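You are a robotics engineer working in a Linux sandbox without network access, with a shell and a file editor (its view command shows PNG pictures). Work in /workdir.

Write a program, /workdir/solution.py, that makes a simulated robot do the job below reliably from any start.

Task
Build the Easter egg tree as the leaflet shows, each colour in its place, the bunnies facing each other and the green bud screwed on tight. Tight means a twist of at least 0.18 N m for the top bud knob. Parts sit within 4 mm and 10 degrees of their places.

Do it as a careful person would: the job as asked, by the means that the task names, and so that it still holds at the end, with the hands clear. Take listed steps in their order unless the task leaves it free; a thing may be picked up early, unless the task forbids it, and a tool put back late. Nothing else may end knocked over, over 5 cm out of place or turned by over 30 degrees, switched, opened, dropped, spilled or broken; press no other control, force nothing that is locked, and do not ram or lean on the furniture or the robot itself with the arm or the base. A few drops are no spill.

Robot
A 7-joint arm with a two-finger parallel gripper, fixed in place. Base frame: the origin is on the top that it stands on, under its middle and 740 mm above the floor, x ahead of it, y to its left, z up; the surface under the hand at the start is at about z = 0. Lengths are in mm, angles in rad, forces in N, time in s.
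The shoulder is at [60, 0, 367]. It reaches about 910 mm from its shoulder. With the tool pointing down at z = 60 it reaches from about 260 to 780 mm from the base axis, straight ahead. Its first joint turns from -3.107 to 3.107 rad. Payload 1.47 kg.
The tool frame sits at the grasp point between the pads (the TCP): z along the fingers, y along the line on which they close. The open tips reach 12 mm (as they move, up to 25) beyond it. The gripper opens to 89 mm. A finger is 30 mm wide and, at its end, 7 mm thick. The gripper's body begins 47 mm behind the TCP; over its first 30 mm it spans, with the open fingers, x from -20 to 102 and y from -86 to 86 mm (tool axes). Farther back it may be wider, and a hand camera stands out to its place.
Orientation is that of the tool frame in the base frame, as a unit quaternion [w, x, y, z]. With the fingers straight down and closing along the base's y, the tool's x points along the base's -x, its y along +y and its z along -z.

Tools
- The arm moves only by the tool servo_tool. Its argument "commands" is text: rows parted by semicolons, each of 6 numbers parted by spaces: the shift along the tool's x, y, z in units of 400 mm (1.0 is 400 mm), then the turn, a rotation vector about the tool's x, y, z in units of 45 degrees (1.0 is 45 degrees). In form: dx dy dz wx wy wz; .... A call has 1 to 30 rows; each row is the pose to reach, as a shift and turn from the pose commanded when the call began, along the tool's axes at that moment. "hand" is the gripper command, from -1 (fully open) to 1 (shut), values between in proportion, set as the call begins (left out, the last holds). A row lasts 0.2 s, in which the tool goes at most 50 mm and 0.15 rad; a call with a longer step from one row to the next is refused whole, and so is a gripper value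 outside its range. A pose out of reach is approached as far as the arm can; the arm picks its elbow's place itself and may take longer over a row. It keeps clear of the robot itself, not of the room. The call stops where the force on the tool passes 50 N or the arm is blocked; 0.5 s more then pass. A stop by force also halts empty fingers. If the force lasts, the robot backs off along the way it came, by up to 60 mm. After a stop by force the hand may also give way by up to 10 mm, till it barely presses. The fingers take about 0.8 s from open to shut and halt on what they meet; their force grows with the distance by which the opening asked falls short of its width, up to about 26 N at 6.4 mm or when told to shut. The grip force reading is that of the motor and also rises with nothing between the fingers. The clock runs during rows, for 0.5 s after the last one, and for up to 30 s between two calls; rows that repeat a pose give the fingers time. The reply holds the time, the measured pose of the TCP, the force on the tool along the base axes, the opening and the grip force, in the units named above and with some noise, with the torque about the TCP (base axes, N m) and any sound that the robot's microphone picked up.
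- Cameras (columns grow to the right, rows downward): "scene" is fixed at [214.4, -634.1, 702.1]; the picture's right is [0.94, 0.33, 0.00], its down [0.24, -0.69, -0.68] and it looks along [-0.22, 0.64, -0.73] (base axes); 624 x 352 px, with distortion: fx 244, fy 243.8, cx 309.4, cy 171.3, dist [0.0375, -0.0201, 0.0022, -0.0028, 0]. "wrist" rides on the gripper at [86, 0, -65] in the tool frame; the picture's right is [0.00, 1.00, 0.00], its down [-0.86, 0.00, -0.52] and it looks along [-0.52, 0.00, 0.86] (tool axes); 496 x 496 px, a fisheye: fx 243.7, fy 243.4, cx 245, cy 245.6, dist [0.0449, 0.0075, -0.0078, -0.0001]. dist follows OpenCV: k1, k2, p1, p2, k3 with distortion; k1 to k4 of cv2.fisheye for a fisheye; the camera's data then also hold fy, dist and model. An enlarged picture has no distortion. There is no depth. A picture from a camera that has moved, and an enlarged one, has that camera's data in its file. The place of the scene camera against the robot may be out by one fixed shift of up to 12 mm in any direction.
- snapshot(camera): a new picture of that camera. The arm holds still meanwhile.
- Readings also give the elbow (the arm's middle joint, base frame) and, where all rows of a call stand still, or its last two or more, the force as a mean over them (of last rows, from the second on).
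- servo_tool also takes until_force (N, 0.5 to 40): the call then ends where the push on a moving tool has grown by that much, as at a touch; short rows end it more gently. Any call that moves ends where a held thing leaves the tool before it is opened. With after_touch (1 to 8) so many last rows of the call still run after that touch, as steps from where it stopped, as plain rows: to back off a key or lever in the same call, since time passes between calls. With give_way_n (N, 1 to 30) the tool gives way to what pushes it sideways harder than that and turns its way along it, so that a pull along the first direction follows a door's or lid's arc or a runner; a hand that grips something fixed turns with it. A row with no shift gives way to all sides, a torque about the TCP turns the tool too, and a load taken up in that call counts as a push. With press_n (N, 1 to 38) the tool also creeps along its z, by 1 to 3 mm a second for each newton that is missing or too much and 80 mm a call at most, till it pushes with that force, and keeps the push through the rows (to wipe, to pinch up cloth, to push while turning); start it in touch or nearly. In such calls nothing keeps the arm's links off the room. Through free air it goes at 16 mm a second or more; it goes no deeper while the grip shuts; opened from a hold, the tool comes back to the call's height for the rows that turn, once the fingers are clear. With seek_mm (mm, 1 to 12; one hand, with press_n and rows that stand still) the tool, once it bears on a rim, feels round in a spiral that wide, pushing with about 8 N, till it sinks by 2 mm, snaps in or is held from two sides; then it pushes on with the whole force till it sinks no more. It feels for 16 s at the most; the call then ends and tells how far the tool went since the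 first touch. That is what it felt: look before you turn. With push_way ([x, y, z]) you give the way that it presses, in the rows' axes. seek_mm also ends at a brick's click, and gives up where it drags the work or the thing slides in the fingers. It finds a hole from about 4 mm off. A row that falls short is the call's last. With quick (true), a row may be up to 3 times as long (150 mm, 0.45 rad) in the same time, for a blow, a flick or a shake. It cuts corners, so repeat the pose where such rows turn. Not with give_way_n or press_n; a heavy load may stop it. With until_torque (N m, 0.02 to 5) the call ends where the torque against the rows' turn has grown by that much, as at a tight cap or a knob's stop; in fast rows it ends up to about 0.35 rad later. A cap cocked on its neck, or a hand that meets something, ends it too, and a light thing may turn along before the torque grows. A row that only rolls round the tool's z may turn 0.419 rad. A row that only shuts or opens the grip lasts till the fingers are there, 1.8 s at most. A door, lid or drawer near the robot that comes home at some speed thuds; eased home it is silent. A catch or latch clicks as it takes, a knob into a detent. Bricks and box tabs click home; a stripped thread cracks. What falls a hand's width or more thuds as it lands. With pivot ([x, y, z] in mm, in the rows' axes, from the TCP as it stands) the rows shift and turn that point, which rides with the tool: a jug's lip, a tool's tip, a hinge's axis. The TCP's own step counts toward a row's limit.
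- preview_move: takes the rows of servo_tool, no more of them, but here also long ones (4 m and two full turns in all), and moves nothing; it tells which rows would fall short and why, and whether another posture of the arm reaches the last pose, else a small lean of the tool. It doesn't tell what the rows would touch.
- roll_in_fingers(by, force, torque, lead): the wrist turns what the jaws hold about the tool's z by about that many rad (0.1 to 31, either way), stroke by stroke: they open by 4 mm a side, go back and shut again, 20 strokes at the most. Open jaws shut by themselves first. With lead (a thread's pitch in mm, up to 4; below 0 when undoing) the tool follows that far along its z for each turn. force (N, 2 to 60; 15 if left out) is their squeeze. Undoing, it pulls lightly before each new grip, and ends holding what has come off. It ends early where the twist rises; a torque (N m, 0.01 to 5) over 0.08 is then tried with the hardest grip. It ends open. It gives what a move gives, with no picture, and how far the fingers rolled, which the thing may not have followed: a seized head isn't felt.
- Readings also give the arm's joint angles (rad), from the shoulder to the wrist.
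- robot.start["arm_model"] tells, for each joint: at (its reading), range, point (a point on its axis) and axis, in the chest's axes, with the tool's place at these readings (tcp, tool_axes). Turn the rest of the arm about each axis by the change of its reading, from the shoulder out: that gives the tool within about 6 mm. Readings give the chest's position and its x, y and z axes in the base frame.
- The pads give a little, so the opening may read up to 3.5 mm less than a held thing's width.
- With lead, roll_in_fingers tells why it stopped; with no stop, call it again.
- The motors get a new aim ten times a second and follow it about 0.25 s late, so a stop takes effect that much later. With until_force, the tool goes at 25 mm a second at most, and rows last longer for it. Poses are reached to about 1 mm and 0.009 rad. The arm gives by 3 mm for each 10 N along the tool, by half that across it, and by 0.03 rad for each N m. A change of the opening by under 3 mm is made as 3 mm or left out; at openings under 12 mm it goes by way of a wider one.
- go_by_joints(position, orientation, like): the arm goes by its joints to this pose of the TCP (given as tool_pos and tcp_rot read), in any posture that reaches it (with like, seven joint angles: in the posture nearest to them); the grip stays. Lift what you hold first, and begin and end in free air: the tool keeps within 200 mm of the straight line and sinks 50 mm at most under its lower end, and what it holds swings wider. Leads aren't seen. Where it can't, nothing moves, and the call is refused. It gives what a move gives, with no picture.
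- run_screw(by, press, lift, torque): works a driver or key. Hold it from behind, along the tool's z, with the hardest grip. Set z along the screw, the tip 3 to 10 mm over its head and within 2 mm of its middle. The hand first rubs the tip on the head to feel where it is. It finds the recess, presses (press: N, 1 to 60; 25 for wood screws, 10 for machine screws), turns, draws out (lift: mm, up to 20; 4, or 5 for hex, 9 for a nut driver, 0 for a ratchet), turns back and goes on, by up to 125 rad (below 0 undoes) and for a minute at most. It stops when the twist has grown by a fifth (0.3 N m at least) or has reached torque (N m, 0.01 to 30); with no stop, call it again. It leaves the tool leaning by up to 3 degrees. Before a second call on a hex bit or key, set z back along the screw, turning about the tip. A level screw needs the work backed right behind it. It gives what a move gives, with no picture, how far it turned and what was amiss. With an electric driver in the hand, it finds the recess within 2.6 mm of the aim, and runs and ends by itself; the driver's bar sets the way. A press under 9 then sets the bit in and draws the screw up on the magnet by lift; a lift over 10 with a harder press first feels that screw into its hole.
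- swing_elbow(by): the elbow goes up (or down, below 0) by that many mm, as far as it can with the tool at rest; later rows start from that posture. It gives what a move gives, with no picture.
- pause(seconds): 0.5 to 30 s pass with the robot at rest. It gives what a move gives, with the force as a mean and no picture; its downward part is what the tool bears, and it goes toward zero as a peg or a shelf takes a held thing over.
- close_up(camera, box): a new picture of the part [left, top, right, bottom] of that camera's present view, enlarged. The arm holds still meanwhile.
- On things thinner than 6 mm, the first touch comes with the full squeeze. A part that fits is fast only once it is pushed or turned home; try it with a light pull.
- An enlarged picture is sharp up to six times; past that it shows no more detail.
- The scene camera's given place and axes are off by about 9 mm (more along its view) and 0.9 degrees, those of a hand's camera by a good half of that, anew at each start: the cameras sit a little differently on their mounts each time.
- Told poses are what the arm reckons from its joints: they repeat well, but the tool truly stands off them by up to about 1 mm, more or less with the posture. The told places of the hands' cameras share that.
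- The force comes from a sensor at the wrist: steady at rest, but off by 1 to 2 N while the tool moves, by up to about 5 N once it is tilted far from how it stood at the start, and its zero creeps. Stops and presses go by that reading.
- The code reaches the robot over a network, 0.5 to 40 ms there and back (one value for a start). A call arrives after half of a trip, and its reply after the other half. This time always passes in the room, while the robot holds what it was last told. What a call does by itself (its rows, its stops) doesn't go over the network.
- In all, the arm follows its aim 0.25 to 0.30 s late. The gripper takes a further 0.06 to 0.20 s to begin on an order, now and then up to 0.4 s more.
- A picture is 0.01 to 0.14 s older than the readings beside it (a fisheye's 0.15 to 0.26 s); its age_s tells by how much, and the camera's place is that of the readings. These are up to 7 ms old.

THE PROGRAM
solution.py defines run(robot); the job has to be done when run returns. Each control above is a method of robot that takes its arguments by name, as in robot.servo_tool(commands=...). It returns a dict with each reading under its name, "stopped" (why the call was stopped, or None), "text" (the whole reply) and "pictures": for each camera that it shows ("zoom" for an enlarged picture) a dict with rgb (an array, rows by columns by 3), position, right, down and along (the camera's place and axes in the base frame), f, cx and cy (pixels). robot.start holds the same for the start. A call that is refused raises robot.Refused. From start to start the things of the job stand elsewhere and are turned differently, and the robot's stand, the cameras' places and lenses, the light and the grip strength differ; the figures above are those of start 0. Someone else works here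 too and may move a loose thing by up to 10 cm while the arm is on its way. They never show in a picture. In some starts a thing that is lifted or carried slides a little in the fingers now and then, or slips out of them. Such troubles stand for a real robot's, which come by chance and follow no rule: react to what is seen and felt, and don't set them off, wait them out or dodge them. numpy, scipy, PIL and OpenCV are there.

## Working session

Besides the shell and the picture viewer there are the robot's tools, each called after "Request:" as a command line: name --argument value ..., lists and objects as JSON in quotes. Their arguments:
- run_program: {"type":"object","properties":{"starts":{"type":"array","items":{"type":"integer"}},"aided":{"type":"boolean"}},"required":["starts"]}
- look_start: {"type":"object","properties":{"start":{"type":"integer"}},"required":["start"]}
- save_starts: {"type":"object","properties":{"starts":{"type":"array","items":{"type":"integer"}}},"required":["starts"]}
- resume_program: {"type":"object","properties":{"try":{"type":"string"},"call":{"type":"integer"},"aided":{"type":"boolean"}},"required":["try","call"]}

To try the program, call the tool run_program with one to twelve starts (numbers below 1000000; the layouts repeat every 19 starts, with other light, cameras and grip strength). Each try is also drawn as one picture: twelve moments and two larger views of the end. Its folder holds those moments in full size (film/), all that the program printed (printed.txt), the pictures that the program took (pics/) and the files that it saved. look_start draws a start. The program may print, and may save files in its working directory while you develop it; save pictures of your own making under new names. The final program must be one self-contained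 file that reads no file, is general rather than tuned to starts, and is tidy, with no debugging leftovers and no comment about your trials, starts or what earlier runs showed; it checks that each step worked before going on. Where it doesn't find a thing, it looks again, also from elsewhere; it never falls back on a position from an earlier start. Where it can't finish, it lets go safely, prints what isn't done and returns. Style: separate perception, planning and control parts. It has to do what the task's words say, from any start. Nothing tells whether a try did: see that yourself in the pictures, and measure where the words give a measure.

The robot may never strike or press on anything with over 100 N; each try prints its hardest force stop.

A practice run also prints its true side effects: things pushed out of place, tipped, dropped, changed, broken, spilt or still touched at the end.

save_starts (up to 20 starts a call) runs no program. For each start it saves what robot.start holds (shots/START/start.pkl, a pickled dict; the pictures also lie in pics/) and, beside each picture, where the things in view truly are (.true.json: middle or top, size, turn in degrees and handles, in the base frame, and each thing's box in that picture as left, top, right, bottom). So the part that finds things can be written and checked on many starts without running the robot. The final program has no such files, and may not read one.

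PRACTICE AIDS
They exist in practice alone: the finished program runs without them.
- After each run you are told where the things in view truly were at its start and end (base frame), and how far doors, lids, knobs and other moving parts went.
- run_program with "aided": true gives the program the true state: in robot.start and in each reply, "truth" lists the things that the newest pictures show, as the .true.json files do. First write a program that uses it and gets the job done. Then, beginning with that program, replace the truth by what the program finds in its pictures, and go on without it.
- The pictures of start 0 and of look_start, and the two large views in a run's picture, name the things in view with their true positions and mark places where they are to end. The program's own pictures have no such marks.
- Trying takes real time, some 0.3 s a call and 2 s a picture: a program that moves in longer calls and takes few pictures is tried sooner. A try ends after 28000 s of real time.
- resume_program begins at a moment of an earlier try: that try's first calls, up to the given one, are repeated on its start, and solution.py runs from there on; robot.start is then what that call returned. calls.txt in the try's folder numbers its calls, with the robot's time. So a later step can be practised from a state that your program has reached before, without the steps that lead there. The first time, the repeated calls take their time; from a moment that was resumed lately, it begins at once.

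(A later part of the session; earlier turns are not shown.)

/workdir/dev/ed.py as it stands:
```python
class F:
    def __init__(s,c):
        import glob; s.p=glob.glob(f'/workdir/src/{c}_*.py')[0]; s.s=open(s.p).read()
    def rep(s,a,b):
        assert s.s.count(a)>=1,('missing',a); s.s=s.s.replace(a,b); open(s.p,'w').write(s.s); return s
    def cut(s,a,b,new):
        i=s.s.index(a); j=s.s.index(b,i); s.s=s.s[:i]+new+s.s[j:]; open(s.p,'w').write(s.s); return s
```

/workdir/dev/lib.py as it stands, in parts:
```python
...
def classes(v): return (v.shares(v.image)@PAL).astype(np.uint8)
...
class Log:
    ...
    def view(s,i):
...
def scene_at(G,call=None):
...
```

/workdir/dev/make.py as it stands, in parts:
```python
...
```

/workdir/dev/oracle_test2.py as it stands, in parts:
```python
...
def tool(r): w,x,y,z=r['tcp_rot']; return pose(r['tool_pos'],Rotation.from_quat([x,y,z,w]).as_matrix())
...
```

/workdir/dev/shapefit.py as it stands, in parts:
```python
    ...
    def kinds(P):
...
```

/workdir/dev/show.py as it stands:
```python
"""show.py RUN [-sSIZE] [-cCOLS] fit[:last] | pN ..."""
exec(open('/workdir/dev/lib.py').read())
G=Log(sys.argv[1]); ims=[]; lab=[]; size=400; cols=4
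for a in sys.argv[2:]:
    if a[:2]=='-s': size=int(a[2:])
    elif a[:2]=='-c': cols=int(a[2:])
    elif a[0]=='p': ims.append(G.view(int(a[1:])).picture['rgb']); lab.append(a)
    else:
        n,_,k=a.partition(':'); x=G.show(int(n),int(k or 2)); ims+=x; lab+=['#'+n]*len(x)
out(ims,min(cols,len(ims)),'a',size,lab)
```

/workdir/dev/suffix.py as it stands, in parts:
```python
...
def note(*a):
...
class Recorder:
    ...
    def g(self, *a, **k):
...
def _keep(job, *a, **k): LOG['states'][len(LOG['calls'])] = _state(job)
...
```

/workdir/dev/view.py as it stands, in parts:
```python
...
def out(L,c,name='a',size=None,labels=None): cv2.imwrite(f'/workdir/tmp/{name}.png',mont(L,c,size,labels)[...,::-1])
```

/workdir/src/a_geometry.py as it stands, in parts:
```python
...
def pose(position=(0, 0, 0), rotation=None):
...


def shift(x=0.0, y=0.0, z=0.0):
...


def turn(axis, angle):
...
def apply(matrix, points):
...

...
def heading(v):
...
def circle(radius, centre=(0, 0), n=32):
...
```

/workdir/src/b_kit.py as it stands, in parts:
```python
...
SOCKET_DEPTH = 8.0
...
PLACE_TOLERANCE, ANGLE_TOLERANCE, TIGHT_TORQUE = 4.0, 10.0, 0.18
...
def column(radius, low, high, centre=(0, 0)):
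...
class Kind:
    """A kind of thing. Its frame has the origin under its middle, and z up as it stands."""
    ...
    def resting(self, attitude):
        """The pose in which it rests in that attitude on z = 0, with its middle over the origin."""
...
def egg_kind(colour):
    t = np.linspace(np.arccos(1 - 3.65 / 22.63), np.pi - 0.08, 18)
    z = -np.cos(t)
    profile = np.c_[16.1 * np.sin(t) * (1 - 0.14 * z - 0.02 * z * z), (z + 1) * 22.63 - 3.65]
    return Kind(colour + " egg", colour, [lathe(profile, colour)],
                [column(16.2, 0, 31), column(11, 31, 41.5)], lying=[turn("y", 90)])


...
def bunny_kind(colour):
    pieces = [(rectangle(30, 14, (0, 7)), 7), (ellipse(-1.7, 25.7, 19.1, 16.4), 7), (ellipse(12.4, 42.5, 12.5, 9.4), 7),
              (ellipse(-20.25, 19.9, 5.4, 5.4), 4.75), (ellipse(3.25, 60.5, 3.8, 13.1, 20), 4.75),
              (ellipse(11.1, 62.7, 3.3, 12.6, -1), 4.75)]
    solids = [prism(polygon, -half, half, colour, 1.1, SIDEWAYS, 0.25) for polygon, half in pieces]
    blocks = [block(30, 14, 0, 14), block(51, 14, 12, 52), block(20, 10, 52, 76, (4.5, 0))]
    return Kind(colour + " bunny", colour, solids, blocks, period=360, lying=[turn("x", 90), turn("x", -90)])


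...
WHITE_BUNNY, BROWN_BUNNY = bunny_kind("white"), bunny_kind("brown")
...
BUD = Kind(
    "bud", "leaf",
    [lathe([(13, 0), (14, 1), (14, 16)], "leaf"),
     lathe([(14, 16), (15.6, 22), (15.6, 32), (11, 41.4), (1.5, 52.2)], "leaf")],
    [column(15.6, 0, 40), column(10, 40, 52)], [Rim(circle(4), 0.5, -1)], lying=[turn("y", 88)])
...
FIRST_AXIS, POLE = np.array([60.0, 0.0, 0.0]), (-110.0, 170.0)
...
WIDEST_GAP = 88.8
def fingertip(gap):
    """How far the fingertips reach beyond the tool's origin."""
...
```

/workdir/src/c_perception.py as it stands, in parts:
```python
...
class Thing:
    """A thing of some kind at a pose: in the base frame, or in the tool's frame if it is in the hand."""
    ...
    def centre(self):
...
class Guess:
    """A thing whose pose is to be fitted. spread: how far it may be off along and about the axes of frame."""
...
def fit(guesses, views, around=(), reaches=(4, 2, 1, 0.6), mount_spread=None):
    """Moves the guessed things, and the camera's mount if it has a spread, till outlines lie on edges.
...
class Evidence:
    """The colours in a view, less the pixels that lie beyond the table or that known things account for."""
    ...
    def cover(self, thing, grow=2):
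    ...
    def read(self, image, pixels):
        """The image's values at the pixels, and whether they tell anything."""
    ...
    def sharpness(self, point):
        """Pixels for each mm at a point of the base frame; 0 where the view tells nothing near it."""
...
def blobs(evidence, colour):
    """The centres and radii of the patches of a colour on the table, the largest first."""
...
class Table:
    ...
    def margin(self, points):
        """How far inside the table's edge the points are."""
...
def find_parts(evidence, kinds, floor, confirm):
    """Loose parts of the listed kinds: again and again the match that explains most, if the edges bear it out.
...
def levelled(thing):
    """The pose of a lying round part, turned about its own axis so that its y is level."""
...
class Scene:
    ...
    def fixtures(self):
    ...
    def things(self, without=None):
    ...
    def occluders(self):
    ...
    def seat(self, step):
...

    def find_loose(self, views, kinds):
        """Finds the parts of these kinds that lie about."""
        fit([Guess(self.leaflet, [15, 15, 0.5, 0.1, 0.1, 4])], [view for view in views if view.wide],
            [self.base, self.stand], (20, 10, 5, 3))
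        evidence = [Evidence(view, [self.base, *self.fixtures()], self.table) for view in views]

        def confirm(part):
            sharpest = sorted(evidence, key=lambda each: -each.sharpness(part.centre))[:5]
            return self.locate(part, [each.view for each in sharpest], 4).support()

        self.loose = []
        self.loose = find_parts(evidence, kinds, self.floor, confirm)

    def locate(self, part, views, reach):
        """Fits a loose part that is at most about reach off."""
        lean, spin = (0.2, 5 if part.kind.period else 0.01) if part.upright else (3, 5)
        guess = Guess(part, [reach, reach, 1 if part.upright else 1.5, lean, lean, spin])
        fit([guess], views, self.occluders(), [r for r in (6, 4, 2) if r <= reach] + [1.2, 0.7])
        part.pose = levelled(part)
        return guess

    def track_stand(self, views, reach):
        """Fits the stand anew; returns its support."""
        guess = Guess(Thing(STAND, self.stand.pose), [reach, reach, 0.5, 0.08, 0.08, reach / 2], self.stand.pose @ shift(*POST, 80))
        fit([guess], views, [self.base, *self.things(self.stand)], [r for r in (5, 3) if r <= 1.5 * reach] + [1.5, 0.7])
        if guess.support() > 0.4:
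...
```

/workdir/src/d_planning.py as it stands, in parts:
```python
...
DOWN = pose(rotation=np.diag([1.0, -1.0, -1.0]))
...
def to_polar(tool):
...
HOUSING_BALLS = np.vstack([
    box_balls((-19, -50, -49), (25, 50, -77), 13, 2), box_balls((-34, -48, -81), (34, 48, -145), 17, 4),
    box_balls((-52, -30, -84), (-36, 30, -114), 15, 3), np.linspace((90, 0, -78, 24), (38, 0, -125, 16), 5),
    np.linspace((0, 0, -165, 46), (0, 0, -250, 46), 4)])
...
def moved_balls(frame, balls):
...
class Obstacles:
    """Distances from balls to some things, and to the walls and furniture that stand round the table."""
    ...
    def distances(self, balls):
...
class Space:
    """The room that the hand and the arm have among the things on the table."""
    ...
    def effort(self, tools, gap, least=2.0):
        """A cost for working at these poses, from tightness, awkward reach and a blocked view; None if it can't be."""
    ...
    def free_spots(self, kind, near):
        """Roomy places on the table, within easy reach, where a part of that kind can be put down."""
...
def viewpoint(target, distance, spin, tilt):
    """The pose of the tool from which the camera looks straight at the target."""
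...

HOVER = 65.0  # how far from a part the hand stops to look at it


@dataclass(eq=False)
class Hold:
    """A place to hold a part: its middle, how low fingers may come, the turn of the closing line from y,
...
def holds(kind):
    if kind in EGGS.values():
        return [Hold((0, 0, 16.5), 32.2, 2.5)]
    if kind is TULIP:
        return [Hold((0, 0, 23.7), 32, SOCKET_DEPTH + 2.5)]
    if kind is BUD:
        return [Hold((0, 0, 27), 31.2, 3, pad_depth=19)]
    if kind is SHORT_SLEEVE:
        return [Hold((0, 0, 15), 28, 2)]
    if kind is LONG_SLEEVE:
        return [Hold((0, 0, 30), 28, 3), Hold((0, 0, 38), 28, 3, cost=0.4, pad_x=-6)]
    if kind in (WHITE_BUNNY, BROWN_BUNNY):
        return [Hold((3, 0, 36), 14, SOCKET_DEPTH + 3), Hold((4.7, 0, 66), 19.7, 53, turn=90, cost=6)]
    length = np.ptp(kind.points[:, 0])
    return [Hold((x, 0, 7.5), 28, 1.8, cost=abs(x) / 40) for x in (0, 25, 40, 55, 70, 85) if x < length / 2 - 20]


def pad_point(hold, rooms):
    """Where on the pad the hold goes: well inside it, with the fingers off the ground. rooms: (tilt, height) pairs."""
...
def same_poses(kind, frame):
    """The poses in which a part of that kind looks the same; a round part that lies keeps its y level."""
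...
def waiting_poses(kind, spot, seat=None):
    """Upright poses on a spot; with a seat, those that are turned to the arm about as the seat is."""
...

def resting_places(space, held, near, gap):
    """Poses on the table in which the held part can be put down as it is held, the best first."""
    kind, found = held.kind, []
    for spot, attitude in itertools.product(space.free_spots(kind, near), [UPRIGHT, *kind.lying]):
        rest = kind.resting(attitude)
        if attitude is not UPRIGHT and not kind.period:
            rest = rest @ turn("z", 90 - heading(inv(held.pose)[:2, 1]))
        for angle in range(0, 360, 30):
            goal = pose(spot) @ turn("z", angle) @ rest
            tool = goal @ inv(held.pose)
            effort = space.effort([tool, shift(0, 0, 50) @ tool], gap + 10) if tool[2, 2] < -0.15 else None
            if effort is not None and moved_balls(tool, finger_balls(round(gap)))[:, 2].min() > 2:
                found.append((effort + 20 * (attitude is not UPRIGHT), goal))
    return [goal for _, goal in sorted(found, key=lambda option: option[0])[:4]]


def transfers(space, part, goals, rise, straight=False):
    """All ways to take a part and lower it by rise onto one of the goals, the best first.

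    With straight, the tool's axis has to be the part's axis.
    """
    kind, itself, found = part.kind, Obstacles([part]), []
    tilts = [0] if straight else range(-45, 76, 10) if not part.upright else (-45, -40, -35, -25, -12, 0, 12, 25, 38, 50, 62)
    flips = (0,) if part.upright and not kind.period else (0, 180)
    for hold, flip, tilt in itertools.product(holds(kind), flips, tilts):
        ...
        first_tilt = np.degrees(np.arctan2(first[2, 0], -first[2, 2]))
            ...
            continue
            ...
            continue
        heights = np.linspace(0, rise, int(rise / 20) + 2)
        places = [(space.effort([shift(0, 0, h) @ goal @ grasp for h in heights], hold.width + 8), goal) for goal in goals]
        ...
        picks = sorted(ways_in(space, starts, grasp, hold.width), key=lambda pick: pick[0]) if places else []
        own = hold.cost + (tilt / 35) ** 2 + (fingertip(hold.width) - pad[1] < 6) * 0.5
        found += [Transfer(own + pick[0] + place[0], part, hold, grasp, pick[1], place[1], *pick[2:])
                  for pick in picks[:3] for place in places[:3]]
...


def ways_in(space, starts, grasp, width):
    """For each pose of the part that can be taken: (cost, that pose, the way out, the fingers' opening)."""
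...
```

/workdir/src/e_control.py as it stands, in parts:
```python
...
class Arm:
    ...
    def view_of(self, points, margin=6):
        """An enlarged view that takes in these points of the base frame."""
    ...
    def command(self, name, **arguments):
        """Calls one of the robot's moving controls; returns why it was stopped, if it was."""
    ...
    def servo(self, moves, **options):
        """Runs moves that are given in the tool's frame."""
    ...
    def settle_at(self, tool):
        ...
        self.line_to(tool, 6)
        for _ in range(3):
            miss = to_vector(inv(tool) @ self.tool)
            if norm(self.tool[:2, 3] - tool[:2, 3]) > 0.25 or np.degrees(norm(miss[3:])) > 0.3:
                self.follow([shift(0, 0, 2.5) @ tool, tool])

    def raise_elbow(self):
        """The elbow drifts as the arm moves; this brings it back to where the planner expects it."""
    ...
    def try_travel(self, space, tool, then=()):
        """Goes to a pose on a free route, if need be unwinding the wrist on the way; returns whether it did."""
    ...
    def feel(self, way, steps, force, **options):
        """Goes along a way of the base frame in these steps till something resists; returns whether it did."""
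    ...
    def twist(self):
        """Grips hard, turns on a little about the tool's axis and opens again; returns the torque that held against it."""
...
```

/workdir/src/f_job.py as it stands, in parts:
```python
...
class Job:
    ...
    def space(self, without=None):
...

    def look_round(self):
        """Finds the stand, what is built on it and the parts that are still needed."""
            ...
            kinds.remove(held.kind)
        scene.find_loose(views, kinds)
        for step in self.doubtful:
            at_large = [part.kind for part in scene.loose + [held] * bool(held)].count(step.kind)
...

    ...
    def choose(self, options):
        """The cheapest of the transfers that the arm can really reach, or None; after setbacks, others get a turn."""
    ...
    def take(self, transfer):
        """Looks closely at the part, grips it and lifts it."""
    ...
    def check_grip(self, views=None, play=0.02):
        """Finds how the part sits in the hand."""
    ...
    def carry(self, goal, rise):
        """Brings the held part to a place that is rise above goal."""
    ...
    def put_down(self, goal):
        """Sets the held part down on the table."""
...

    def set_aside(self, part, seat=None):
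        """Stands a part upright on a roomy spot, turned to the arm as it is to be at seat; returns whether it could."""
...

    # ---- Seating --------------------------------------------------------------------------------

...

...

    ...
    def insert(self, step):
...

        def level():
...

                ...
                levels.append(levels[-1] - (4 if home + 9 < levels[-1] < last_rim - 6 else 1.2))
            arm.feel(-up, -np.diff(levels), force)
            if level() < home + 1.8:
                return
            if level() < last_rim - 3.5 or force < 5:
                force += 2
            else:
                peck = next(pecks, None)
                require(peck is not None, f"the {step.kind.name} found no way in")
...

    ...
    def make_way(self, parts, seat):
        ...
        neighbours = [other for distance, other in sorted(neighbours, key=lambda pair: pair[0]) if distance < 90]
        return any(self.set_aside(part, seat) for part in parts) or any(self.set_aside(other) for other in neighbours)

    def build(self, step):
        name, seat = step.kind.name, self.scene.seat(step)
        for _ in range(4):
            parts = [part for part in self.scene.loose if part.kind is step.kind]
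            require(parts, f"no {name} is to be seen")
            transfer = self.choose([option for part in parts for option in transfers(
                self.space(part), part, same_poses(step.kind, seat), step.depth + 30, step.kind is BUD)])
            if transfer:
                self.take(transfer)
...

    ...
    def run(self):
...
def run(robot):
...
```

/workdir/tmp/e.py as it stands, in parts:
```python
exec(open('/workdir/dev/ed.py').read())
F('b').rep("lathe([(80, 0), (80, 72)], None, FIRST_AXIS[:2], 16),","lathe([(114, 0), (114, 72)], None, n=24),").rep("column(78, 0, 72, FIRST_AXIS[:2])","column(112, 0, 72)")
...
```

```bash
cd /workdir && python3 - <<'E'
exec(open('/workdir/dev/ed.py').read())
b=F('b')
b.rep('''[column(16.2, 0, 31), column(11, 31, 41.5)], lying=[turn("y", 90)])''','''[column(16.2, 0, 31), column(11, 31, 41.5)], lying=[turn("y", 100)])''')
b.rep('''    return Kind(colour + " bunny", colour, solids, blocks, period=360, lying=[turn("x", 90), turn("x", -90)])''',
'''    lying = [turn("x", 90), turn("x", -90), turn("y", 76.8), turn("y", -60.3), turn("y", -114.8)]
    return Kind(colour + " bunny", colour, solids, blocks, period=360, lying=lying)''')
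d=F('d')
d.rep('''Hold((4.7, 0, 66), 19.7, 53, turn=90, cost=6)]''','''Hold((-4.1, 0, 23), 43, 1.5, turn=90, cost=6)]''')
f=F('f')
f.rep('''            arm.feel(-up, -np.diff(levels), force)
            if level() < home + 1.8:
                return
''','''            arm.feel(-up, -np.diff(levels), force)
            if force == 7 and level() > home + 3:
                with contextlib.suppress(Trouble):
                    self.check_grip(play=0.5)
            if level() < home + (1.8 if force < 7 else 3):
                return
''')
f.rep('''        for _ in range(3):
            arm.command("roll_in_fingers", by=1.5, force=60, torque=2 * TIGHT_TORQUE)
            if arm.twist() > 1.1 * TIGHT_TORQUE:
                return True
        return False
''','''        twists = []
        while len(twists) < 3 and max(twists, default=0) < 1.4 * TIGHT_TORQUE:
            arm.command("roll_in_fingers", by=1.5, force=60, torque=2 * TIGHT_TORQUE)
            twists.append(arm.twist())
        return max(twists) > 1.1 * TIGHT_TORQUE
''')
E
cat > dev/h_drop.py <<'E'

DROPS = ['blue egg', 'tulip', 'long sleeve', 'white bunny', 'short sleeve', 'brown bunny', 'pink egg', 'short branch']
def DEV_HOOK(job):
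    job.look_round(); arm, scene = job.arm, job.scene; rng = np.random.default_rng(1)
    for name in DROPS:
        try:
            part = next(p for p in scene.loose if p.kind.name == name and not hasattr(p, 'dropped')); space = job.space(part)
            spots = space.free_spots(part.kind, part.centre); spots = sorted(spots, key=lambda s: -min(space.room.table.margin(s), 150))
            t = job.choose(transfers(space, part, waiting_poses(part.kind, spots[0]), 40)); job.take(t); job.carry(t.goal, rng.uniform(90, 200))
            side = rng.choice([-1, 1]); held = arm.held; arm.held = None
            arm.servo([shift(0, side * 25 * i, 0) for i in (1, 2, 1, 0, -1, -2, -1, 0)], hand=float(1 - 2 * (arm.gap + 5) / WIDEST_GAP))
            p = Thing(held.kind, t.goal); p.dropped = 1; scene.loose.append(p); note('DROPPED', name, t.goal[:3, 3], 'from', arm.tool[2, 3])
        except Exception as e: note('dropfail', name, repr(e))
    _keep(job)
    job.look_round()
E
python3 dev/make.py hook dev/h_drop.py
```

```text
(no output)
```

Request:
run_program --starts '[6]'

```text
start 6: the program ran to its end; ended at 397 s after 324 calls; force stops 0; side effects: none; picture: runs/038_start6/film.png
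truly, at the start (base frame, mm): tree stand middle [288.0, 30.0, 97.0], turned -102.0 degrees; short trunk sleeve middle [384.0, 519.0, 11.0], turned 168.0 degrees; long branch middle [280.0, 218.0, 12.0], turned -2.0 degrees; painted egg middle [347.0, -218.0, 21.0], turned -162.0 degrees; painted egg middle [507.0, -322.0, 21.0], turned -30.0 degrees; painted egg middle [162.0, -117.0, 21.0], turned -98.0 degrees; painted egg middle [543.0, -12.0, 21.0], turned -115.0 degrees; long trunk sleeve middle [397.0, 308.0, 25.0], turned -28.0 degrees; medium branch middle [216.0, 286.0, 12.0], turned -175.0 degrees; painted egg middle [280.0, -376.0, 21.0], turned 92.0 degrees; painted egg middle [200.0, -384.0, 21.0], turned 68.0 degrees; long trunk sleeve middle [338.0, 369.0, 25.0], turned -81.0 degrees; short branch middle [199.0, 400.0, 12.0], turned 12.0 degrees; painted egg middle [67.0, -177.0, 21.0], turned -68.0 degrees; painted egg middle [196.0, -526.0, 21.0], turned 34.0 degrees; wooden bunny middle [407.0, -203.0, 38.0], turned -109.0 degrees
truly, at the end (base frame, mm): tree stand middle [288.0, 30.0, 97.0], turned -102.0 degrees; short trunk sleeve middle [7.0, 487.0, 11.0], turned -102.0 degrees; long branch middle [280.0, 218.0, 12.0], turned -2.0 degrees; painted egg middle [347.0, -218.0, 21.0], turned -162.0 degrees; painted egg middle [442.0, -283.0, 21.0], turned -28.0 degrees; painted egg middle [156.0, -264.0, 21.0], turned 153.0 degrees; painted egg middle [543.0, -12.0, 21.0], turned -115.0 degrees; long trunk sleeve middle [-82.0, 142.0, 13.0], turned 172.0 degrees; medium branch middle [216.0, 286.0, 12.0], turned -175.0 degrees; painted egg middle [280.0, -376.0, 21.0], turned 92.0 degrees; painted egg middle [200.0, -384.0, 21.0], turned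 68.0 degrees; long trunk sleeve middle [338.0, 369.0, 25.0], turned -81.0 degrees; short branch middle [247.0, 450.0, 12.0], turned 60.0 degrees; painted egg middle [67.0, -177.0, 21.0], turned -68.0 degrees; painted egg middle [196.0, -526.0, 21.0], turned 34.0 degrees; wooden bunny middle [449.0, -80.0, 38.0], turned -1.0 degrees
324 calls 105 pics 215s (robot 126s)
```

```bash
cd /workdir && dev/n 038; python3 - <<'E'
exec(open('/workdir/dev/lib.py').read())
G=Log('038'); s=scene_at(G)
for t in s.loose: print(t.kind.name,t.centre.round(),t.upright,end='; ')
print(sorted(G.L['states']))
E
```

```text
== 038_start6
[12] ODD ['out of reach, approached as far as the arm can: row 1']
[14] ODD ['out of reach, approached as far as the arm can: row 1']
[108] LOOKED mount [-2.7  2.1  3.4 -0.1 -0.  -0.2] found 19 of 19 ['bud']
[128] ODD ['heard: thud']
[128] DROPPED blue egg [ 155.8 -263.1    0. ] from 177.52360851540124
[150] ODD ['heard: thud']
[150] DROPPED tulip [  60. -400.    0.] from 143.92958102153244
[169] SLID long sleeve 1.3 mm 2.2 deg s0.81
[172] ODD ['heard: thud']
[172] DROPPED long sleeve [ 30.4 338.7   0. ] from 237.61048341655982
[194] ODD ['heard: thud']
[194] DROPPED white bunny [ 446.4 -103.5    0. ] from 184.86730996747178
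[217] ODD ['heard: thud']
[217] DROPPED short sleeve [ 60. 490.   0.] from 209.59681946743174
[238] ODD ['heard: thud']
[238] DROPPED brown bunny [ 413.5 -421.3    0. ] from 200.47748558650514
[247]  #69 locate pink egg [-0.  0. -0.  0.  0. -0.] s0.00 !
[247] TROUBLE in take the pink egg is not where it was
[247] dropfail pink egg Trouble('the pink egg is not where it was')
[269] ODD ['heard: thud']
[269] DROPPED short branch [227.6 460.4   0. ] from 122.56263743310652
[324] LOOKED mount [-2.7  2.1  3.4 -0.1 -0.  -0.2] found 18 of 19 ['brown bunny', 'tulip', 'bud']
long branch [279. 219.  10.] True; medium branch [216. 287.  10.] True; short branch [247. 451.   9.] True; white bunny [448. -79.  37.] True; brown bunny [ 499. -476.    8.] False; long sleeve [337. 369.  25.] True; short sleeve [  8. 488.  11.] True; tulip [ 480. -256.   30.] True; tulip [  95. -403.   16.] False; bud [440.  62.  16.] False; pink egg [ 440. -281.   20.] True; pink egg [ 346. -216.   21.] True; blue egg [542. -11.  20.] True; blue egg [ 154. -263.   20.] True; yellow egg [ 199. -383.   21.] True; yellow egg [ 279. -374.   21.] True; purple egg [ 195. -525.   21.] True; purple egg [  67. -176.   21.] True; [108, 269, 324]
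```

View /workdir/runs/038_start6/film.png

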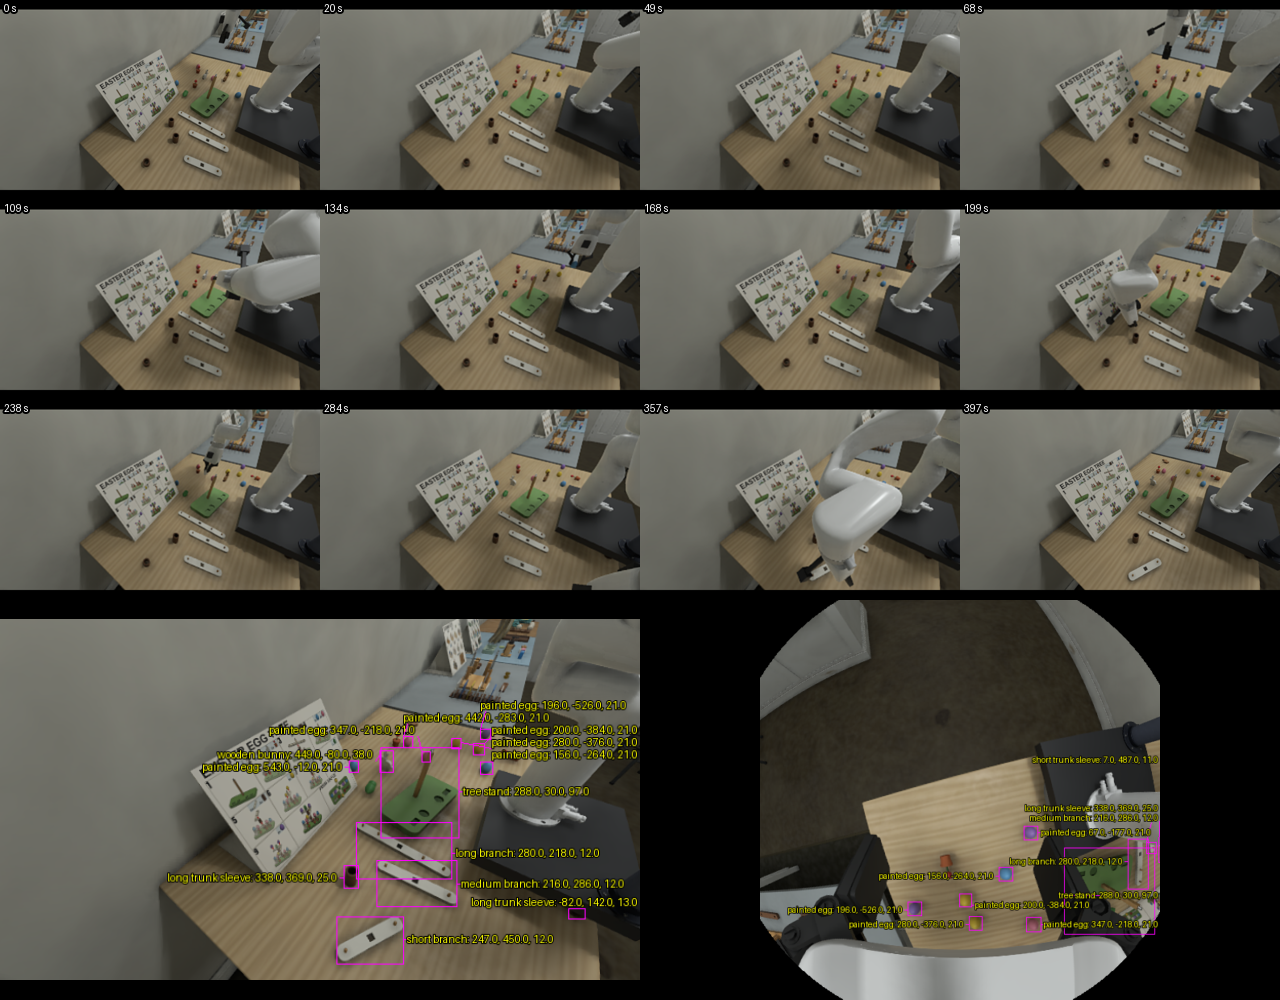

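```bash
cd /workdir && cat > dev/h_four.py <<'E'

def DEV_HOOK(job):
    job.steps[4:] = []
    job.run()
E
python3 dev/make.py resume 038 324 hook dev/h_four.py
```

```text
[108, 269, 324]
```

Request:
resume_program --try "038_start6" --call 324

```text
start 6: the program ran to its end; ended at 1504 s after 1096 calls; force stops 0; side effects: none; picture: runs/039_start6/film.png
truly, at the start (base frame, mm): tree stand middle [288.0, 30.0, 97.0], turned -102.0 degrees; short trunk sleeve middle [384.0, 519.0, 11.0], turned 168.0 degrees; long branch middle [280.0, 218.0, 12.0], turned -2.0 degrees; painted egg middle [347.0, -218.0, 21.0], turned -162.0 degrees; painted egg middle [507.0, -322.0, 21.0], turned -30.0 degrees; painted egg middle [162.0, -117.0, 21.0], turned -98.0 degrees; painted egg middle [543.0, -12.0, 21.0], turned -115.0 degrees; long trunk sleeve middle [397.0, 308.0, 25.0], turned -28.0 degrees; medium branch middle [216.0, 286.0, 12.0], turned -175.0 degrees; painted egg middle [280.0, -376.0, 21.0], turned 92.0 degrees; painted egg middle [200.0, -384.0, 21.0], turned 68.0 degrees; long trunk sleeve middle [338.0, 369.0, 25.0], turned -81.0 degrees; short branch middle [199.0, 400.0, 12.0], turned 12.0 degrees; painted egg middle [67.0, -177.0, 21.0], turned -68.0 degrees; painted egg middle [196.0, -526.0, 21.0], turned 34.0 degrees; wooden bunny middle [407.0, -203.0, 38.0], turned -109.0 degrees
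truly, at the end (base frame, mm): tree stand middle [288.0, 30.0, 97.0], turned -102.0 degrees; long branch middle [280.0, 218.0, 12.0], turned -2.0 degrees; painted egg middle [347.0, -218.0, 21.0], turned -162.0 degrees; painted egg middle [442.0, -283.0, 21.0], turned -28.0 degrees; painted egg middle [156.0, -264.0, 21.0], turned 153.0 degrees; painted egg middle [543.0, -12.0, 21.0], turned -115.0 degrees; long trunk sleeve middle [-82.0, 142.0, 13.0], turned 172.0 degrees; medium branch middle [216.0, 286.0, 12.0], turned -175.0 degrees; painted egg middle [280.0, -376.0, 21.0], turned 92.0 degrees; painted egg middle [200.0, -384.0, 21.0], turned 68.0 degrees; long trunk sleeve middle [338.0, 369.0, 25.0], turned -81.0 degrees; short branch middle [247.0, 450.0, 12.0], turned 60.0 degrees; painted egg middle [67.0, -177.0, 21.0], turned -68.0 degrees; painted egg middle [196.0, -526.0, 21.0], turned 34.0 degrees; wooden bunny middle [275.0, 126.0, 53.0], turned -103.0 degrees; potted wooden tulip middle [264.0, 79.0, 46.0], turned 28.0 degrees
Setback: the tulip found no way in.
Setback: something new lies near the white bunny.
Setback: no brown bunny can be taken.
Setback: no brown bunny can be taken.
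Setback: no brown bunny can be taken.
Setback: no brown bunny can be taken.
Setback: no brown bunny can be taken.
Setback: no brown bunny can be taken.
Setback: no brown bunny can be taken.
Setback: no brown bunny can be taken.
Not done: brown bunny, tightening the bud
1095 calls 442 pics 630s (robot 390s)
```

```bash
cd /workdir && dev/n 039 | head -50; grep -n "" runs/039_start6/notes.txt | sed -n 18,50p | cut -c1-200
```

```text
== 039_start6
[59] SLID tulip 0.4 mm 4.8 deg s0.79
[107] TROUBLE in insert the tulip found no way in
[118] PUT DOWN tulip
[132] ODD ['out of reach, approached as far as the arm can: row 1']
[173] LOOKED mount [-2.7  2.1  3.4 -0.1 -0.  -0.2] found 3 of 3 ['brown bunny', 'tulip']
[221] TROUBLE in take something new lies near the white bunny
[286] LOOKED mount [-2.7  2.1  3.4 -0.1 -0.  -0.2] found 2 of 2 ['brown bunny']
[308] TROUBLE in command a move was refused: it found no way there; nothing moved
[339] plan none of 0
[341] plan none of 0
[343] plan none of 0
[345] plan none of 0
[347] plan none of 0
[347] TROUBLE in build no brown bunny can be taken
[406] LOOKED mount [-2.7  2.1  3.4 -0.1 -0.  -0.2] found 1 of 1 ['brown bunny']
[408] plan none of 0
[410] plan none of 0
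[412] plan none of 0
[414] plan none of 0
[416] plan none of 0
[416] TROUBLE in build no brown bunny can be taken
[429] ODD ['out of reach, approached as far as the arm can: row 1']
[522] LOOKED mount [-2.7  2.1  3.4 -0.1 -0.  -0.2] found 1 of 1 ['brown bunny']
[524] plan none of 0
[526] plan none of 0
[528] plan none of 0
[530] plan none of 0
[532] plan none of 0
[532] TROUBLE in build no brown bunny can be taken
[631] LOOKED mount [-2.7  2.1  3.4 -0.1 -0.  -0.2] found 1 of 1 ['brown bunny']
[633] plan none of 0
[635] plan none of 0
[637] plan none of 0
[639] plan none of 0
[641] plan none of 0
[641] TROUBLE in build no brown bunny can be taken
[654] ODD ['out of reach, approached as far as the arm can: row 1']
[745] LOOKED mount [-2.7  2.1  3.4 -0.1 -0.  -0.2] found 1 of 1 ['brown bunny']
[747] plan none of 0
[749] plan none of 0
[751] plan none of 0
[753] plan none of 0
[755] plan none of 0
[755] TROUBLE in build no brown bunny can be taken
[768] ODD ['out of reach, approached as far as the arm can: row 1']
[860] LOOKED mount [-2.7  2.1  3.4 -0.1 -0.  -0.2] found 1 of 1 ['brown bunny']
[862] plan none of 0
[864] plan none of 0
[866] plan none of 0
18:[40]  #10 sits tulip [ 0.2 -0.3  0.8 -0.7  0.3 -0. ] s0.92 
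19:[40] BUILT tulip 
20:[44] plan tulip LYING c8.2 hold (0, 0, 23.7) [ -84  406   29 -100   36] [ -5 189  54 -68 -45] 
21:[50]  #11 locate tulip [ 1.2 -1.   1.5 -2.2 -3.1 -0.2] s0.81 
22:[56]  #12 locate tulip [ 0.1 -0.   0.7 -1.   0.8 -0. ] s0.77 
23:[59]  #13 attempt tulip [ 0.   0.1  0.2  0.1  1.1 -0.4] s0.78 
24:[59]  #14 attempt tulip [-0.3 -0.1  0.1  0.1  4.7 -0.4] s0.89 
25:[59] SLID tulip 0.4 mm 4.8 deg s0.79
26:[59] taken gap 32.0 
27:[65]  #15 attempt tulip [ 0. -0. -0.  0. -0.  0.] s0.92 
28:[65]  #16 attempt tulip [ 0.6 -0.1 -0.   0.2 -0.1 -0. ] s0.91 
29:[65]  #17 track_stand stand [-0.4 -0.3  0.8 -0.1  0.1  0.1] s0.95 
30:[68]  #18 attempt tulip [ 0.  0. -0.  0. -0.  0.] s0.94 
31:[68]  #19 attempt tulip [ 0.3 -0.  -0.1  0.4  0.1  0.1] s0.93 
32:[68]  #20 track_stand stand [ 0.1 -0.   0.1 -0.1  0.   0. ] s0.93 
33:[74] feel 3 True [248.1 -15.3  61.2] [ 0.5 -0.8  0.1] 
34:[75] feel 5 True [248.  -15.4  60.9] [ 0.4 -0.9  0. ] 
35:[77] feel 5 True [249.6 -15.9  60.8] [ 0.5 -1.4  0.9] 
36:[79] feel 5 True [248.6 -14.5  61.3] [ 0.6 -1.4  1. ] 
37:[81] feel 5 True [247.1 -14.5  61.4] [ 0.8 -1.3  1. ] 
38:[83] feel 5 True [247.7 -15.3  61.1] [ 0.2 -1.3  0.4] 
39:[85] feel 5 True [247.1 -16.   61.2] [ 0.5 -1.4  0.5] 
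40:[87] feel 5 True [247.9 -15.5  61. ] [ 0.4 -1.2  0.6] 
41:[89] feel 5 True [250.  -15.2  61.4] [-0.1 -1.1  0.5] 
42:[91] feel 5 True [248.9 -14.6  61.1] [-0.2 -1.1  0.6] 
43:[93] feel 5 True [249.3 -13.4  61.8] [-0.2 -1.6  0.8] 
44:[95] feel 5 True [247.3 -13.   61.3] [ 0.1 -0.8  0.9] 
45:[97] feel 5 True [246.7 -14.9  61.4] [ 0.5 -1.2  1.2] 
46:[99] feel 5 True [246.5 -14.6  61.6] [ 0.6 -1.3  0.5] 
47:[101] feel 5 True [246.2 -16.7  61.2] [ 0.3 -1.1  0.9] 
48:[103] feel 5 True [247.5 -16.5  61.1] [ 0.7 -1.2  0.6] 
49:[105] feel 5 True [248.7 -17.9  58.8] [ 1.  -2.3  0. ] 
50:[107] feel 5 True [249.2 -15.8  60.9] [ 0.5 -1.4  0.9] 
```

```bash
cd /workdir && grep -n "" runs/039_start6/notes.txt | sed -n 51,90p | cut -c1-160; python3 dev/show.py 039 -s330 -c4 11:1 12:1 14:1 16:1 19:2 21:1 23:1
```

```text
51:[107] TROUBLE in insert the tulip found no way in
52:[113]  #21 attempt tulip [-0. -0. -0. -0. -0.  0.] s0.80 
53:[113]  #22 attempt tulip [ 0.1 -0.   1.   0.2 -2.3 -0.3] s0.83 
54:[116] feel 2.5 True [ 552.6 -172.7   33.6] [-0.7 -0.9  0.1] 
55:[118] PUT DOWN tulip
56:[132] ODD ['out of reach, approached as far as the arm can: row 1']
57:[132] swing_elbow None [ 109.5 -347.3  393.4]  
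58:[134] swing_elbow None [ 191.8 -324.5  400.6]  
59:[170] swing_elbow None [ -1.  343.7 399.6]  
60:[173]  #23 track_stand stand [-0.1  0.2 -1.4  0.  -0.1 -0.2] s0.89 
61:[173]  #p21 presence tulip 0.92 
62:[173]  #p24 presence tulip 0.73 
63:[173]  #p25 presence tulip 0.88 
64:[173]  #p27 presence tulip 0.79 
65:[173]  #p28 presence tulip 0.87 
66:[173]  #p33 presence tulip 0.92 
67:[173]  #p34 presence tulip 0.99 
68:[173]  #p36 presence tulip 0.88 
69:[173]  #p37 presence tulip 0.99 
70:[173]  #p39 presence tulip 0.83 
71:[173]  #24 sits tulip [-0.2 -0.4  2.3  0.2  0.5 -0. ] s0.91 
72:[173] LOOKED mount [-2.7  2.1  3.4 -0.1 -0.  -0.2] found 3 of 3 ['brown bunny', 'tulip']
73:[177] plan tulip LYING c10.2 hold (0, 0, 23.7) [-19 519  30  80 -14] [ -5 186  49  97  65] 
74:[183]  #63 locate tulip [ 1.3 -1.2 -0.8 -1.7 -0.6 -1.1] s0.87 
75:[189]  #64 locate tulip [ 0.1  0.1  0.  -0.5 -0.7 -0.2] s0.93 
76:[192]  #65 attempt tulip [-0.2  0.1 -0.1 -0.  -0.1 -0.1] s1.00 
77:[192]  #66 attempt tulip [-0.3  0.1 -0.1 -0.1 -0.3 -0.3] s1.00 
78:[192] taken gap 32.0 
79:[198]  #67 attempt tulip [ 0. -0.  0. -0. -0. -0.] s1.00 
80:[198]  #68 attempt tulip [ 0.   0.   0.2 -0.2 -0.4 -0. ] s0.99 
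81:[198]  #69 track_stand stand [-0.5 -0.2  0.7  0.   0.1  0.2] s1.00 
82:[201]  #70 attempt tulip [-0. -0.  0. -0.  0. -0.] s0.96 
83:[201]  #71 attempt tulip [-0.1  0.   0.  -0.4 -0.3 -0.1] s0.99 
84:[201]  #72 track_stand stand [0.1 0.2 0.1 0.  0.1 0. ] s0.99 
85:[207] feel 3 True [245.4 -14.9  50.4] [ 0.2 -0.7  1.1] 
86:[207] home [-0.1  0.2  1.1] 
87:[211]  #p56 presence tulip 0.97 
88:[211]  #p57 presence tulip 0.96 
89:[211]  #73 sits tulip [-0.1 -0.1  1.5 -0.   0.3 -0. ] s0.98 
90:[211] BUILT tulip 
```

View /workdir/tmp/a.png

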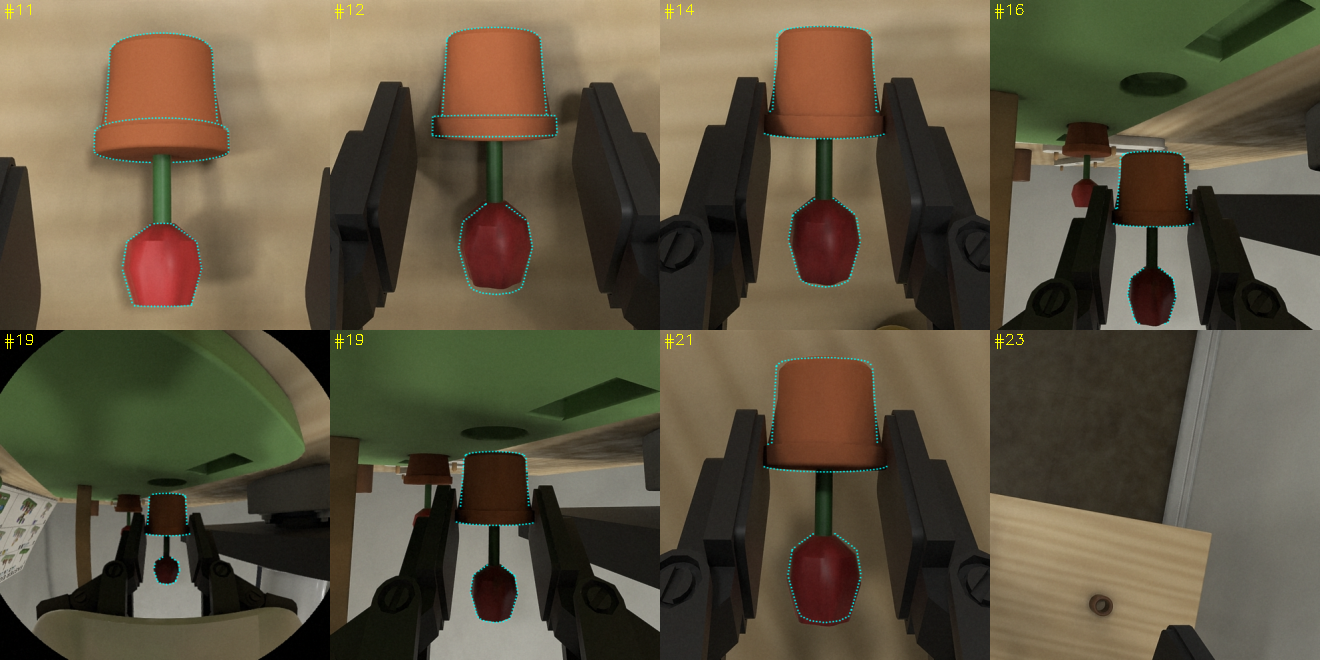

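```bash
cd /workdir && cat > tmp/d10.py <<'E'
exec(open('/workdir/dev/lib.py').read())
G=Log('039'); s=scene_at(G,406); part=s.loose[0]; print(part.pose); kind=part.kind
space=Space(s.things(part),s.table); itself=Obstacles([part])
spot=space.free_spots(kind,part.centre)[0]; goals=waiting_poses(kind,spot)
for hold,flip,tilt in itertools.product(holds(kind),(0,180),range(-45,76,10)):
    aim = shift(*hold.point) @ turn("z", hold.turn + flip) @ DOWN @ turn("y", tilt)
    first=part.pose@aim
    if abs(first[2,1])>.2: continue
    ft=np.degrees(np.arctan2(first[2, 0], -first[2, 2])); ground = apply(part.pose, kind.points)[:, 2].min()
    if not -50<ft<80: continue
    pad = pad_point(hold, [(tilt, hold.point[2] - hold.floor), (ft, first[2, 3] - ground - 1.8)])
    print(flip,tilt,round(ft),first[2,3]-ground,pad)
    if pad:
        grasp = aim @ shift(-pad[0], 0, -pad[1]); print('   ',itself.distances(moved_balls(part.pose @ grasp, HOUSING_BALLS)).min(),[space.effort([g@grasp],hold.width+8) for g in goals][:18],list(x[0] for x in ways_in(space,[part.pose],grasp,hold.width)), to_polar(part.pose@grasp))
E
python3 tmp/d10.py
```

```text
[[  -0.47    0.01    0.88  465.91]
 [  -0.88   -0.01   -0.47 -458.64]
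 [   0.     -1.      0.02    7.71]
 [   0.      0.      0.      1.  ]]
0 45 -44 7.38274356842229 (11, np.float64(19.860713214071378))
    32.25184005273986 [np.float64(2.202864663331294), np.float64(3.529525090831598), None, np.float64(4.283498921443224), np.float64(2.710546459803933), np.float64(1.7388368001177024), np.float64(1.2880260947940094), np.float64(1.4678510410012098), np.float64(3.79533229347872), None, np.float64(4.052579901229923), np.float64(3.6232223290482115), np.float64(3.7451842615233994), np.float64(4.452428489649945), np.float64(6.079485831985166), np.float64(1.802273771373217), np.float64(1.3025440833658366), np.float64(1.4930931437179125)] [] [-47.23 638.27  29.97  18.89 -44.1   -0.32]
0 55 -34 7.38274356842229 None
0 65 -24 7.38274356842229 None
0 75 -14 7.38274356842229 None
180 -45 44 7.38274356842229 (-11, np.float64(19.860713214071378))
    36.05892868909905 [None, None, None, None, None, None, None, None, None, None, None, None, None, None, None, None, None, None] [] [ -47.23  638.27   29.97 -161.11   44.1     0.32]
180 -35 54 7.38274356842229 (-11, np.float64(19.860713214071378))
    27.065178150414773 [np.float64(0.16712305141342926), np.float64(0.03798405277254232), np.float64(0.021961122373180555), np.float64(0.025805302456784664), np.float64(0.09297698321564137), np.float64(0.2588417628049003), np.float64(0.643148590186221), np.float64(1.4452568724872696), np.float64(4.89316591108908), np.float64(6.860839138832116), np.float64(7.08735991968147), None, np.float64(7.918903396665143), np.float64(6.709233184382752), np.float64(7.372568604376149), np.float64(2.7218411033082446), np.float64(0.9857896425380726), np.float64(0.432185637550511)] [] [ -47.13  641.78   28.61 -161.32   54.1     0.4 ]
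180 -25 64 7.38274356842229 (-11, np.float64(18.860713214071378))
    18.276181332861736 [np.float64(0.13990353313820322), np.float64(0.035984160642325354), np.float64(0.02278264788481234), np.float64(0.03372752578788102), np.float64(0.07664103766817346), np.float64(0.24819463032246492), np.float64(0.5811144597885006), np.float64(1.338298106947227), np.float64(4.575223855051392), np.float64(6.664883647180756), np.float64(7.04314454941286), None, np.float64(7.919151616571641), np.float64(6.636319900643437), np.float64(6.7772052880532385), np.float64(2.76924317714335), np.float64(0.8994890997864972), np.float64(0.37600452458129596)] [] [ -47.05  644.17   26.18 -161.55   64.1     0.53]
180 -15 74 7.38274356842229 (-11, np.float64(18.860713214071378))
    13.398162960180178 [np.float64(0.11638341631198407), np.float64(0.044529640514670385), np.float64(0.024103934588435166), np.float64(0.022882270807172346), np.float64(0.06408793788970991), np.float64(0.18248673662396364), np.float64(0.4471440365631219), np.float64(1.0302248306171946), np.float64(3.7558435716830596), np.float64(6.19204900359367), np.float64(7.021920812990238), None, np.float64(7.914782166007394), np.float64(6.542157373543294), np.float64(5.6969748380417435), np.float64(2.5024318561145176), np.float64(0.6963664878724269), np.float64(0.3018332979143168)] [] [ -46.97  646.98   23.8  -161.97   74.1     0.85]
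```

```bash
cd /workdir && python3 - <<'E'
exec(open('/workdir/dev/ed.py').read())
d=F('d')
d.rep('''        return [Hold((3, 0, 36), 14, SOCKET_DEPTH + 3), Hold((-4.1, 0, 23), 43, 1.5, turn=90, cost=6)]''',
'''        return [Hold((3, 0, 36), 14, SOCKET_DEPTH + 3)] + [Hold((-4.1, y, 23), 43, 1.5, turn=90, cost=6) for y in (-2.5, 2.5)]''')
d.rep('''def resting_places(''','''def lying_poses(part, spot):
    """Poses on a spot in which a part lies as it does now, but with its top toward the arm."""
    rest, angle = part.kind.resting(pose(rotation=part.pose[:3, :3])), heading(FIRST_AXIS - spot) - heading(part.pose[:2, 2])
    return [pose(spot) @ turn("z", angle + play) @ rest for play in (0, -30, 30, -60, 60)]


def resting_places(''')
d.cut('''def transfers(''','''        heights = np.linspace''','''def transfers(space, part, goals, rise, tilts):
    """All ways to take a part with the tool at one of the tilts to it and lower it by rise onto a goal, the best first."""
    kind, itself, found = part.kind, Obstacles([part]), []
    flips, to_stand = (0,) if part.upright and not kind.period else (0, 180), goals[0][2, 2] > 0.9
    for hold, flip, tilt in itertools.product(holds(kind), flips, tilts):
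        aim = shift(*hold.point) @ turn("z", hold.turn + flip) @ DOWN @ turn("y", tilt)
        starts = [start for start in same_poses(kind, part.pose) if abs((start @ aim)[2, 1]) < 0.2]
        if not starts:
            continue
        first = starts[0] @ aim
        first_tilt = np.degrees(np.arctan2(first[2, 0], -first[2, 2]))
        ground = apply(part.pose, kind.points)[:, 2].min()
        pad = pad_point(hold, [(first_tilt, first[2, 3] - ground - 1.8)] + [(tilt, hold.point[2] - hold.floor)] * bool(to_stand))
        if pad is None or not -50 < first_tilt < 80:
            continue
        grasp = aim @ shift(-pad[0], 0, -pad[1])
        if itself.distances(moved_balls(starts[0] @ grasp, HOUSING_BALLS)).min() < 3:
            continue
''')
d.rep('''        own = hold.cost + (tilt / 35) ** 2 + (fingertip(hold.width) - pad[1] < 6) * 0.5
''','''        own = hold.cost + ((tilt if to_stand else first_tilt) / 35) ** 2 + (fingertip(hold.width) - pad[1] < 6) * 0.5
''')
d.rep('''HOVER = 65.0  # how far from a part the hand stops to look at it
''','''HOVER = 65.0  # how far from a part the hand stops to look at it
SEATING_TILTS = (-25, -12, 0, 12, 25, 35, 45, 55, 63, 72)  # further down, the camera would only graze the part's place
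STANDING_TILTS = (-45, -40, -35, *SEATING_TILTS)
LAYING_TILTS = range(-135, 136, 15)
''')
f=F('f')
f.cut('''    def set_aside(''','''    # ---- Seating''','''    def set_aside(self, part, goals_at, tilts):
        """Moves a part to a roomy spot, where goals_at gives its poses; returns whether it could."""
        space = self.space(part)
        for spot in space.free_spots(part.kind, part.centre):
            transfer = self.choose(transfers(space, part, goals_at(spot), 40, tilts))
            if transfer:
                self.take(transfer)
                self.put_down(transfer.goal)
                return True
        return False

    def stand_aside(self, part, seat=None):
        return self.set_aside(part, lambda spot: waiting_poses(part.kind, spot, seat), STANDING_TILTS)

    def lay_aside(self, part):
        return not part.upright and self.set_aside(part, lambda spot: lying_poses(part, spot), LAYING_TILTS)

''')
f.rep('''        return any(self.set_aside(part, seat) for part in parts) or any(self.set_aside(other) for other in neighbours)
''','''        return (any(self.stand_aside(part, seat) or self.lay_aside(part) for part in parts)
                or any(self.stand_aside(other) or self.lay_aside(other) for other in neighbours))
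''')
f.rep('''        name, seat = step.kind.name, self.scene.seat(step)
        for _ in range(4):''','''        name, seat = step.kind.name, self.scene.seat(step)
        goals, tilts = same_poses(step.kind, seat), (0,) if step.kind is BUD else SEATING_TILTS
        for _ in range(5):''')
f.rep('''            transfer = self.choose([option for part in parts for option in transfers(
                self.space(part), part, same_poses(step.kind, seat), step.depth + 30, step.kind is BUD)])
''','''            transfer = self.choose([option for part in parts
                                    for option in transfers(self.space(part), part, goals, step.depth + 30, tilts)])
''')
f.rep('''        scene.find_loose(views, kinds)
''','''        closer = [view for site in scene.find_loose(views, kinds) for view in self.look_closer(*site)]
        if closer:
            scene.find_loose(views + closer, kinds)
''')
f.rep('''    def look_round(self):''','''    def look_closer(self, centre, radius):
        """Views of a patch of the table from nearby, on several sides."""
        for spin, tilt in ((0, 25), (85, 5), (-85, 5)):
            if self.arm.try_travel(self.space(), viewpoint(centre, 220 + radius, spin, tilt)):
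                yield self.arm.view_of(np.c_[circle(radius + 15, n=8), np.zeros(8)] + centre)

    def look_round(self):''')
c=F('c')
c.cut('''    def find_loose(''','''    def locate(''','''    def find_loose(self, views, kinds):
        """Finds the parts of these kinds that lie about; returns the patches (centre, radius) that call for a closer look."""
        fit([Guess(self.leaflet, [15, 15, 0.5, 0.1, 0.1, 4])], [view for view in views if view.wide],
            [self.base, self.stand], (20, 10, 5, 3))
        evidence = [Evidence(view, [self.base, *self.fixtures()], self.table) for view in views]

        def confirm(part):
            sharpest = [each.view for each in sorted(evidence, key=lambda each: -each.sharpness(part.centre))[:5]]
            support = self.locate(part, sharpest, 4).support()
            if 0.2 < support < 0.6:
                leaning = Guess(Thing(part.kind, part.pose), [5, 5, 8, 8, 8, 5])
                fit([leaning], sharpest, self.occluders(), (10, 6, 4, 2, 1.2, 0.7))
                if leaning.support() - 0.15 > support:
                    support, part.pose = leaning.support() - 0.15, levelled(leaning.thing)
            return support

        self.loose = []
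        self.loose = find_parts(evidence, kinds, self.floor, confirm)
        patches = [(part.centre, part.kind.radius) for part in self.loose if not part.upright and part.kind is not BUD]
        for kind in dict.fromkeys(kinds):
            if kinds.count(kind) > [part.kind for part in self.loose].count(kind):
                patches += [(np.array([*centre, 15]), kind.radius) for centre, _ in blobs(evidence, kind.colour)[:2]]
        return patches

''')
E
sed -i 's/waiting_poses(part.kind, spots\[0\]), 40))/waiting_poses(part.kind, spots[0]), 40, STANDING_TILTS))/' dev/h_drop.py
cat > tmp/d11.py <<'E'
exec(open('/workdir/dev/lib.py').read())
G=Log('039'); s=scene_at(G,173); i=[k for k,p in enumerate(G.L['pics']) if p['call'] in (220,221) and p.get('model')=='fisheye'][0]
st=scene_at(G,211); v=G.view(i); part=[p for p in st.loose if p.kind is WHITE_BUNNY][0]
e=Evidence(v,[],st.table)
for t in st.occluders(): e.cover(t,9)
out([v.picture['rgb'],(classes(v)*(0.3+0.7*e.telling[...,None])).astype(np.uint8)],2,'a',450)
E
python3 tmp/d11.py; python3 dev/make.py resume 039 406 hook dev/h_four.py
```

```text
[1, 40, 118, 173, 211, 286, 332, 406, 522, 631, 745, 860, 969, 1083, 1095]
```

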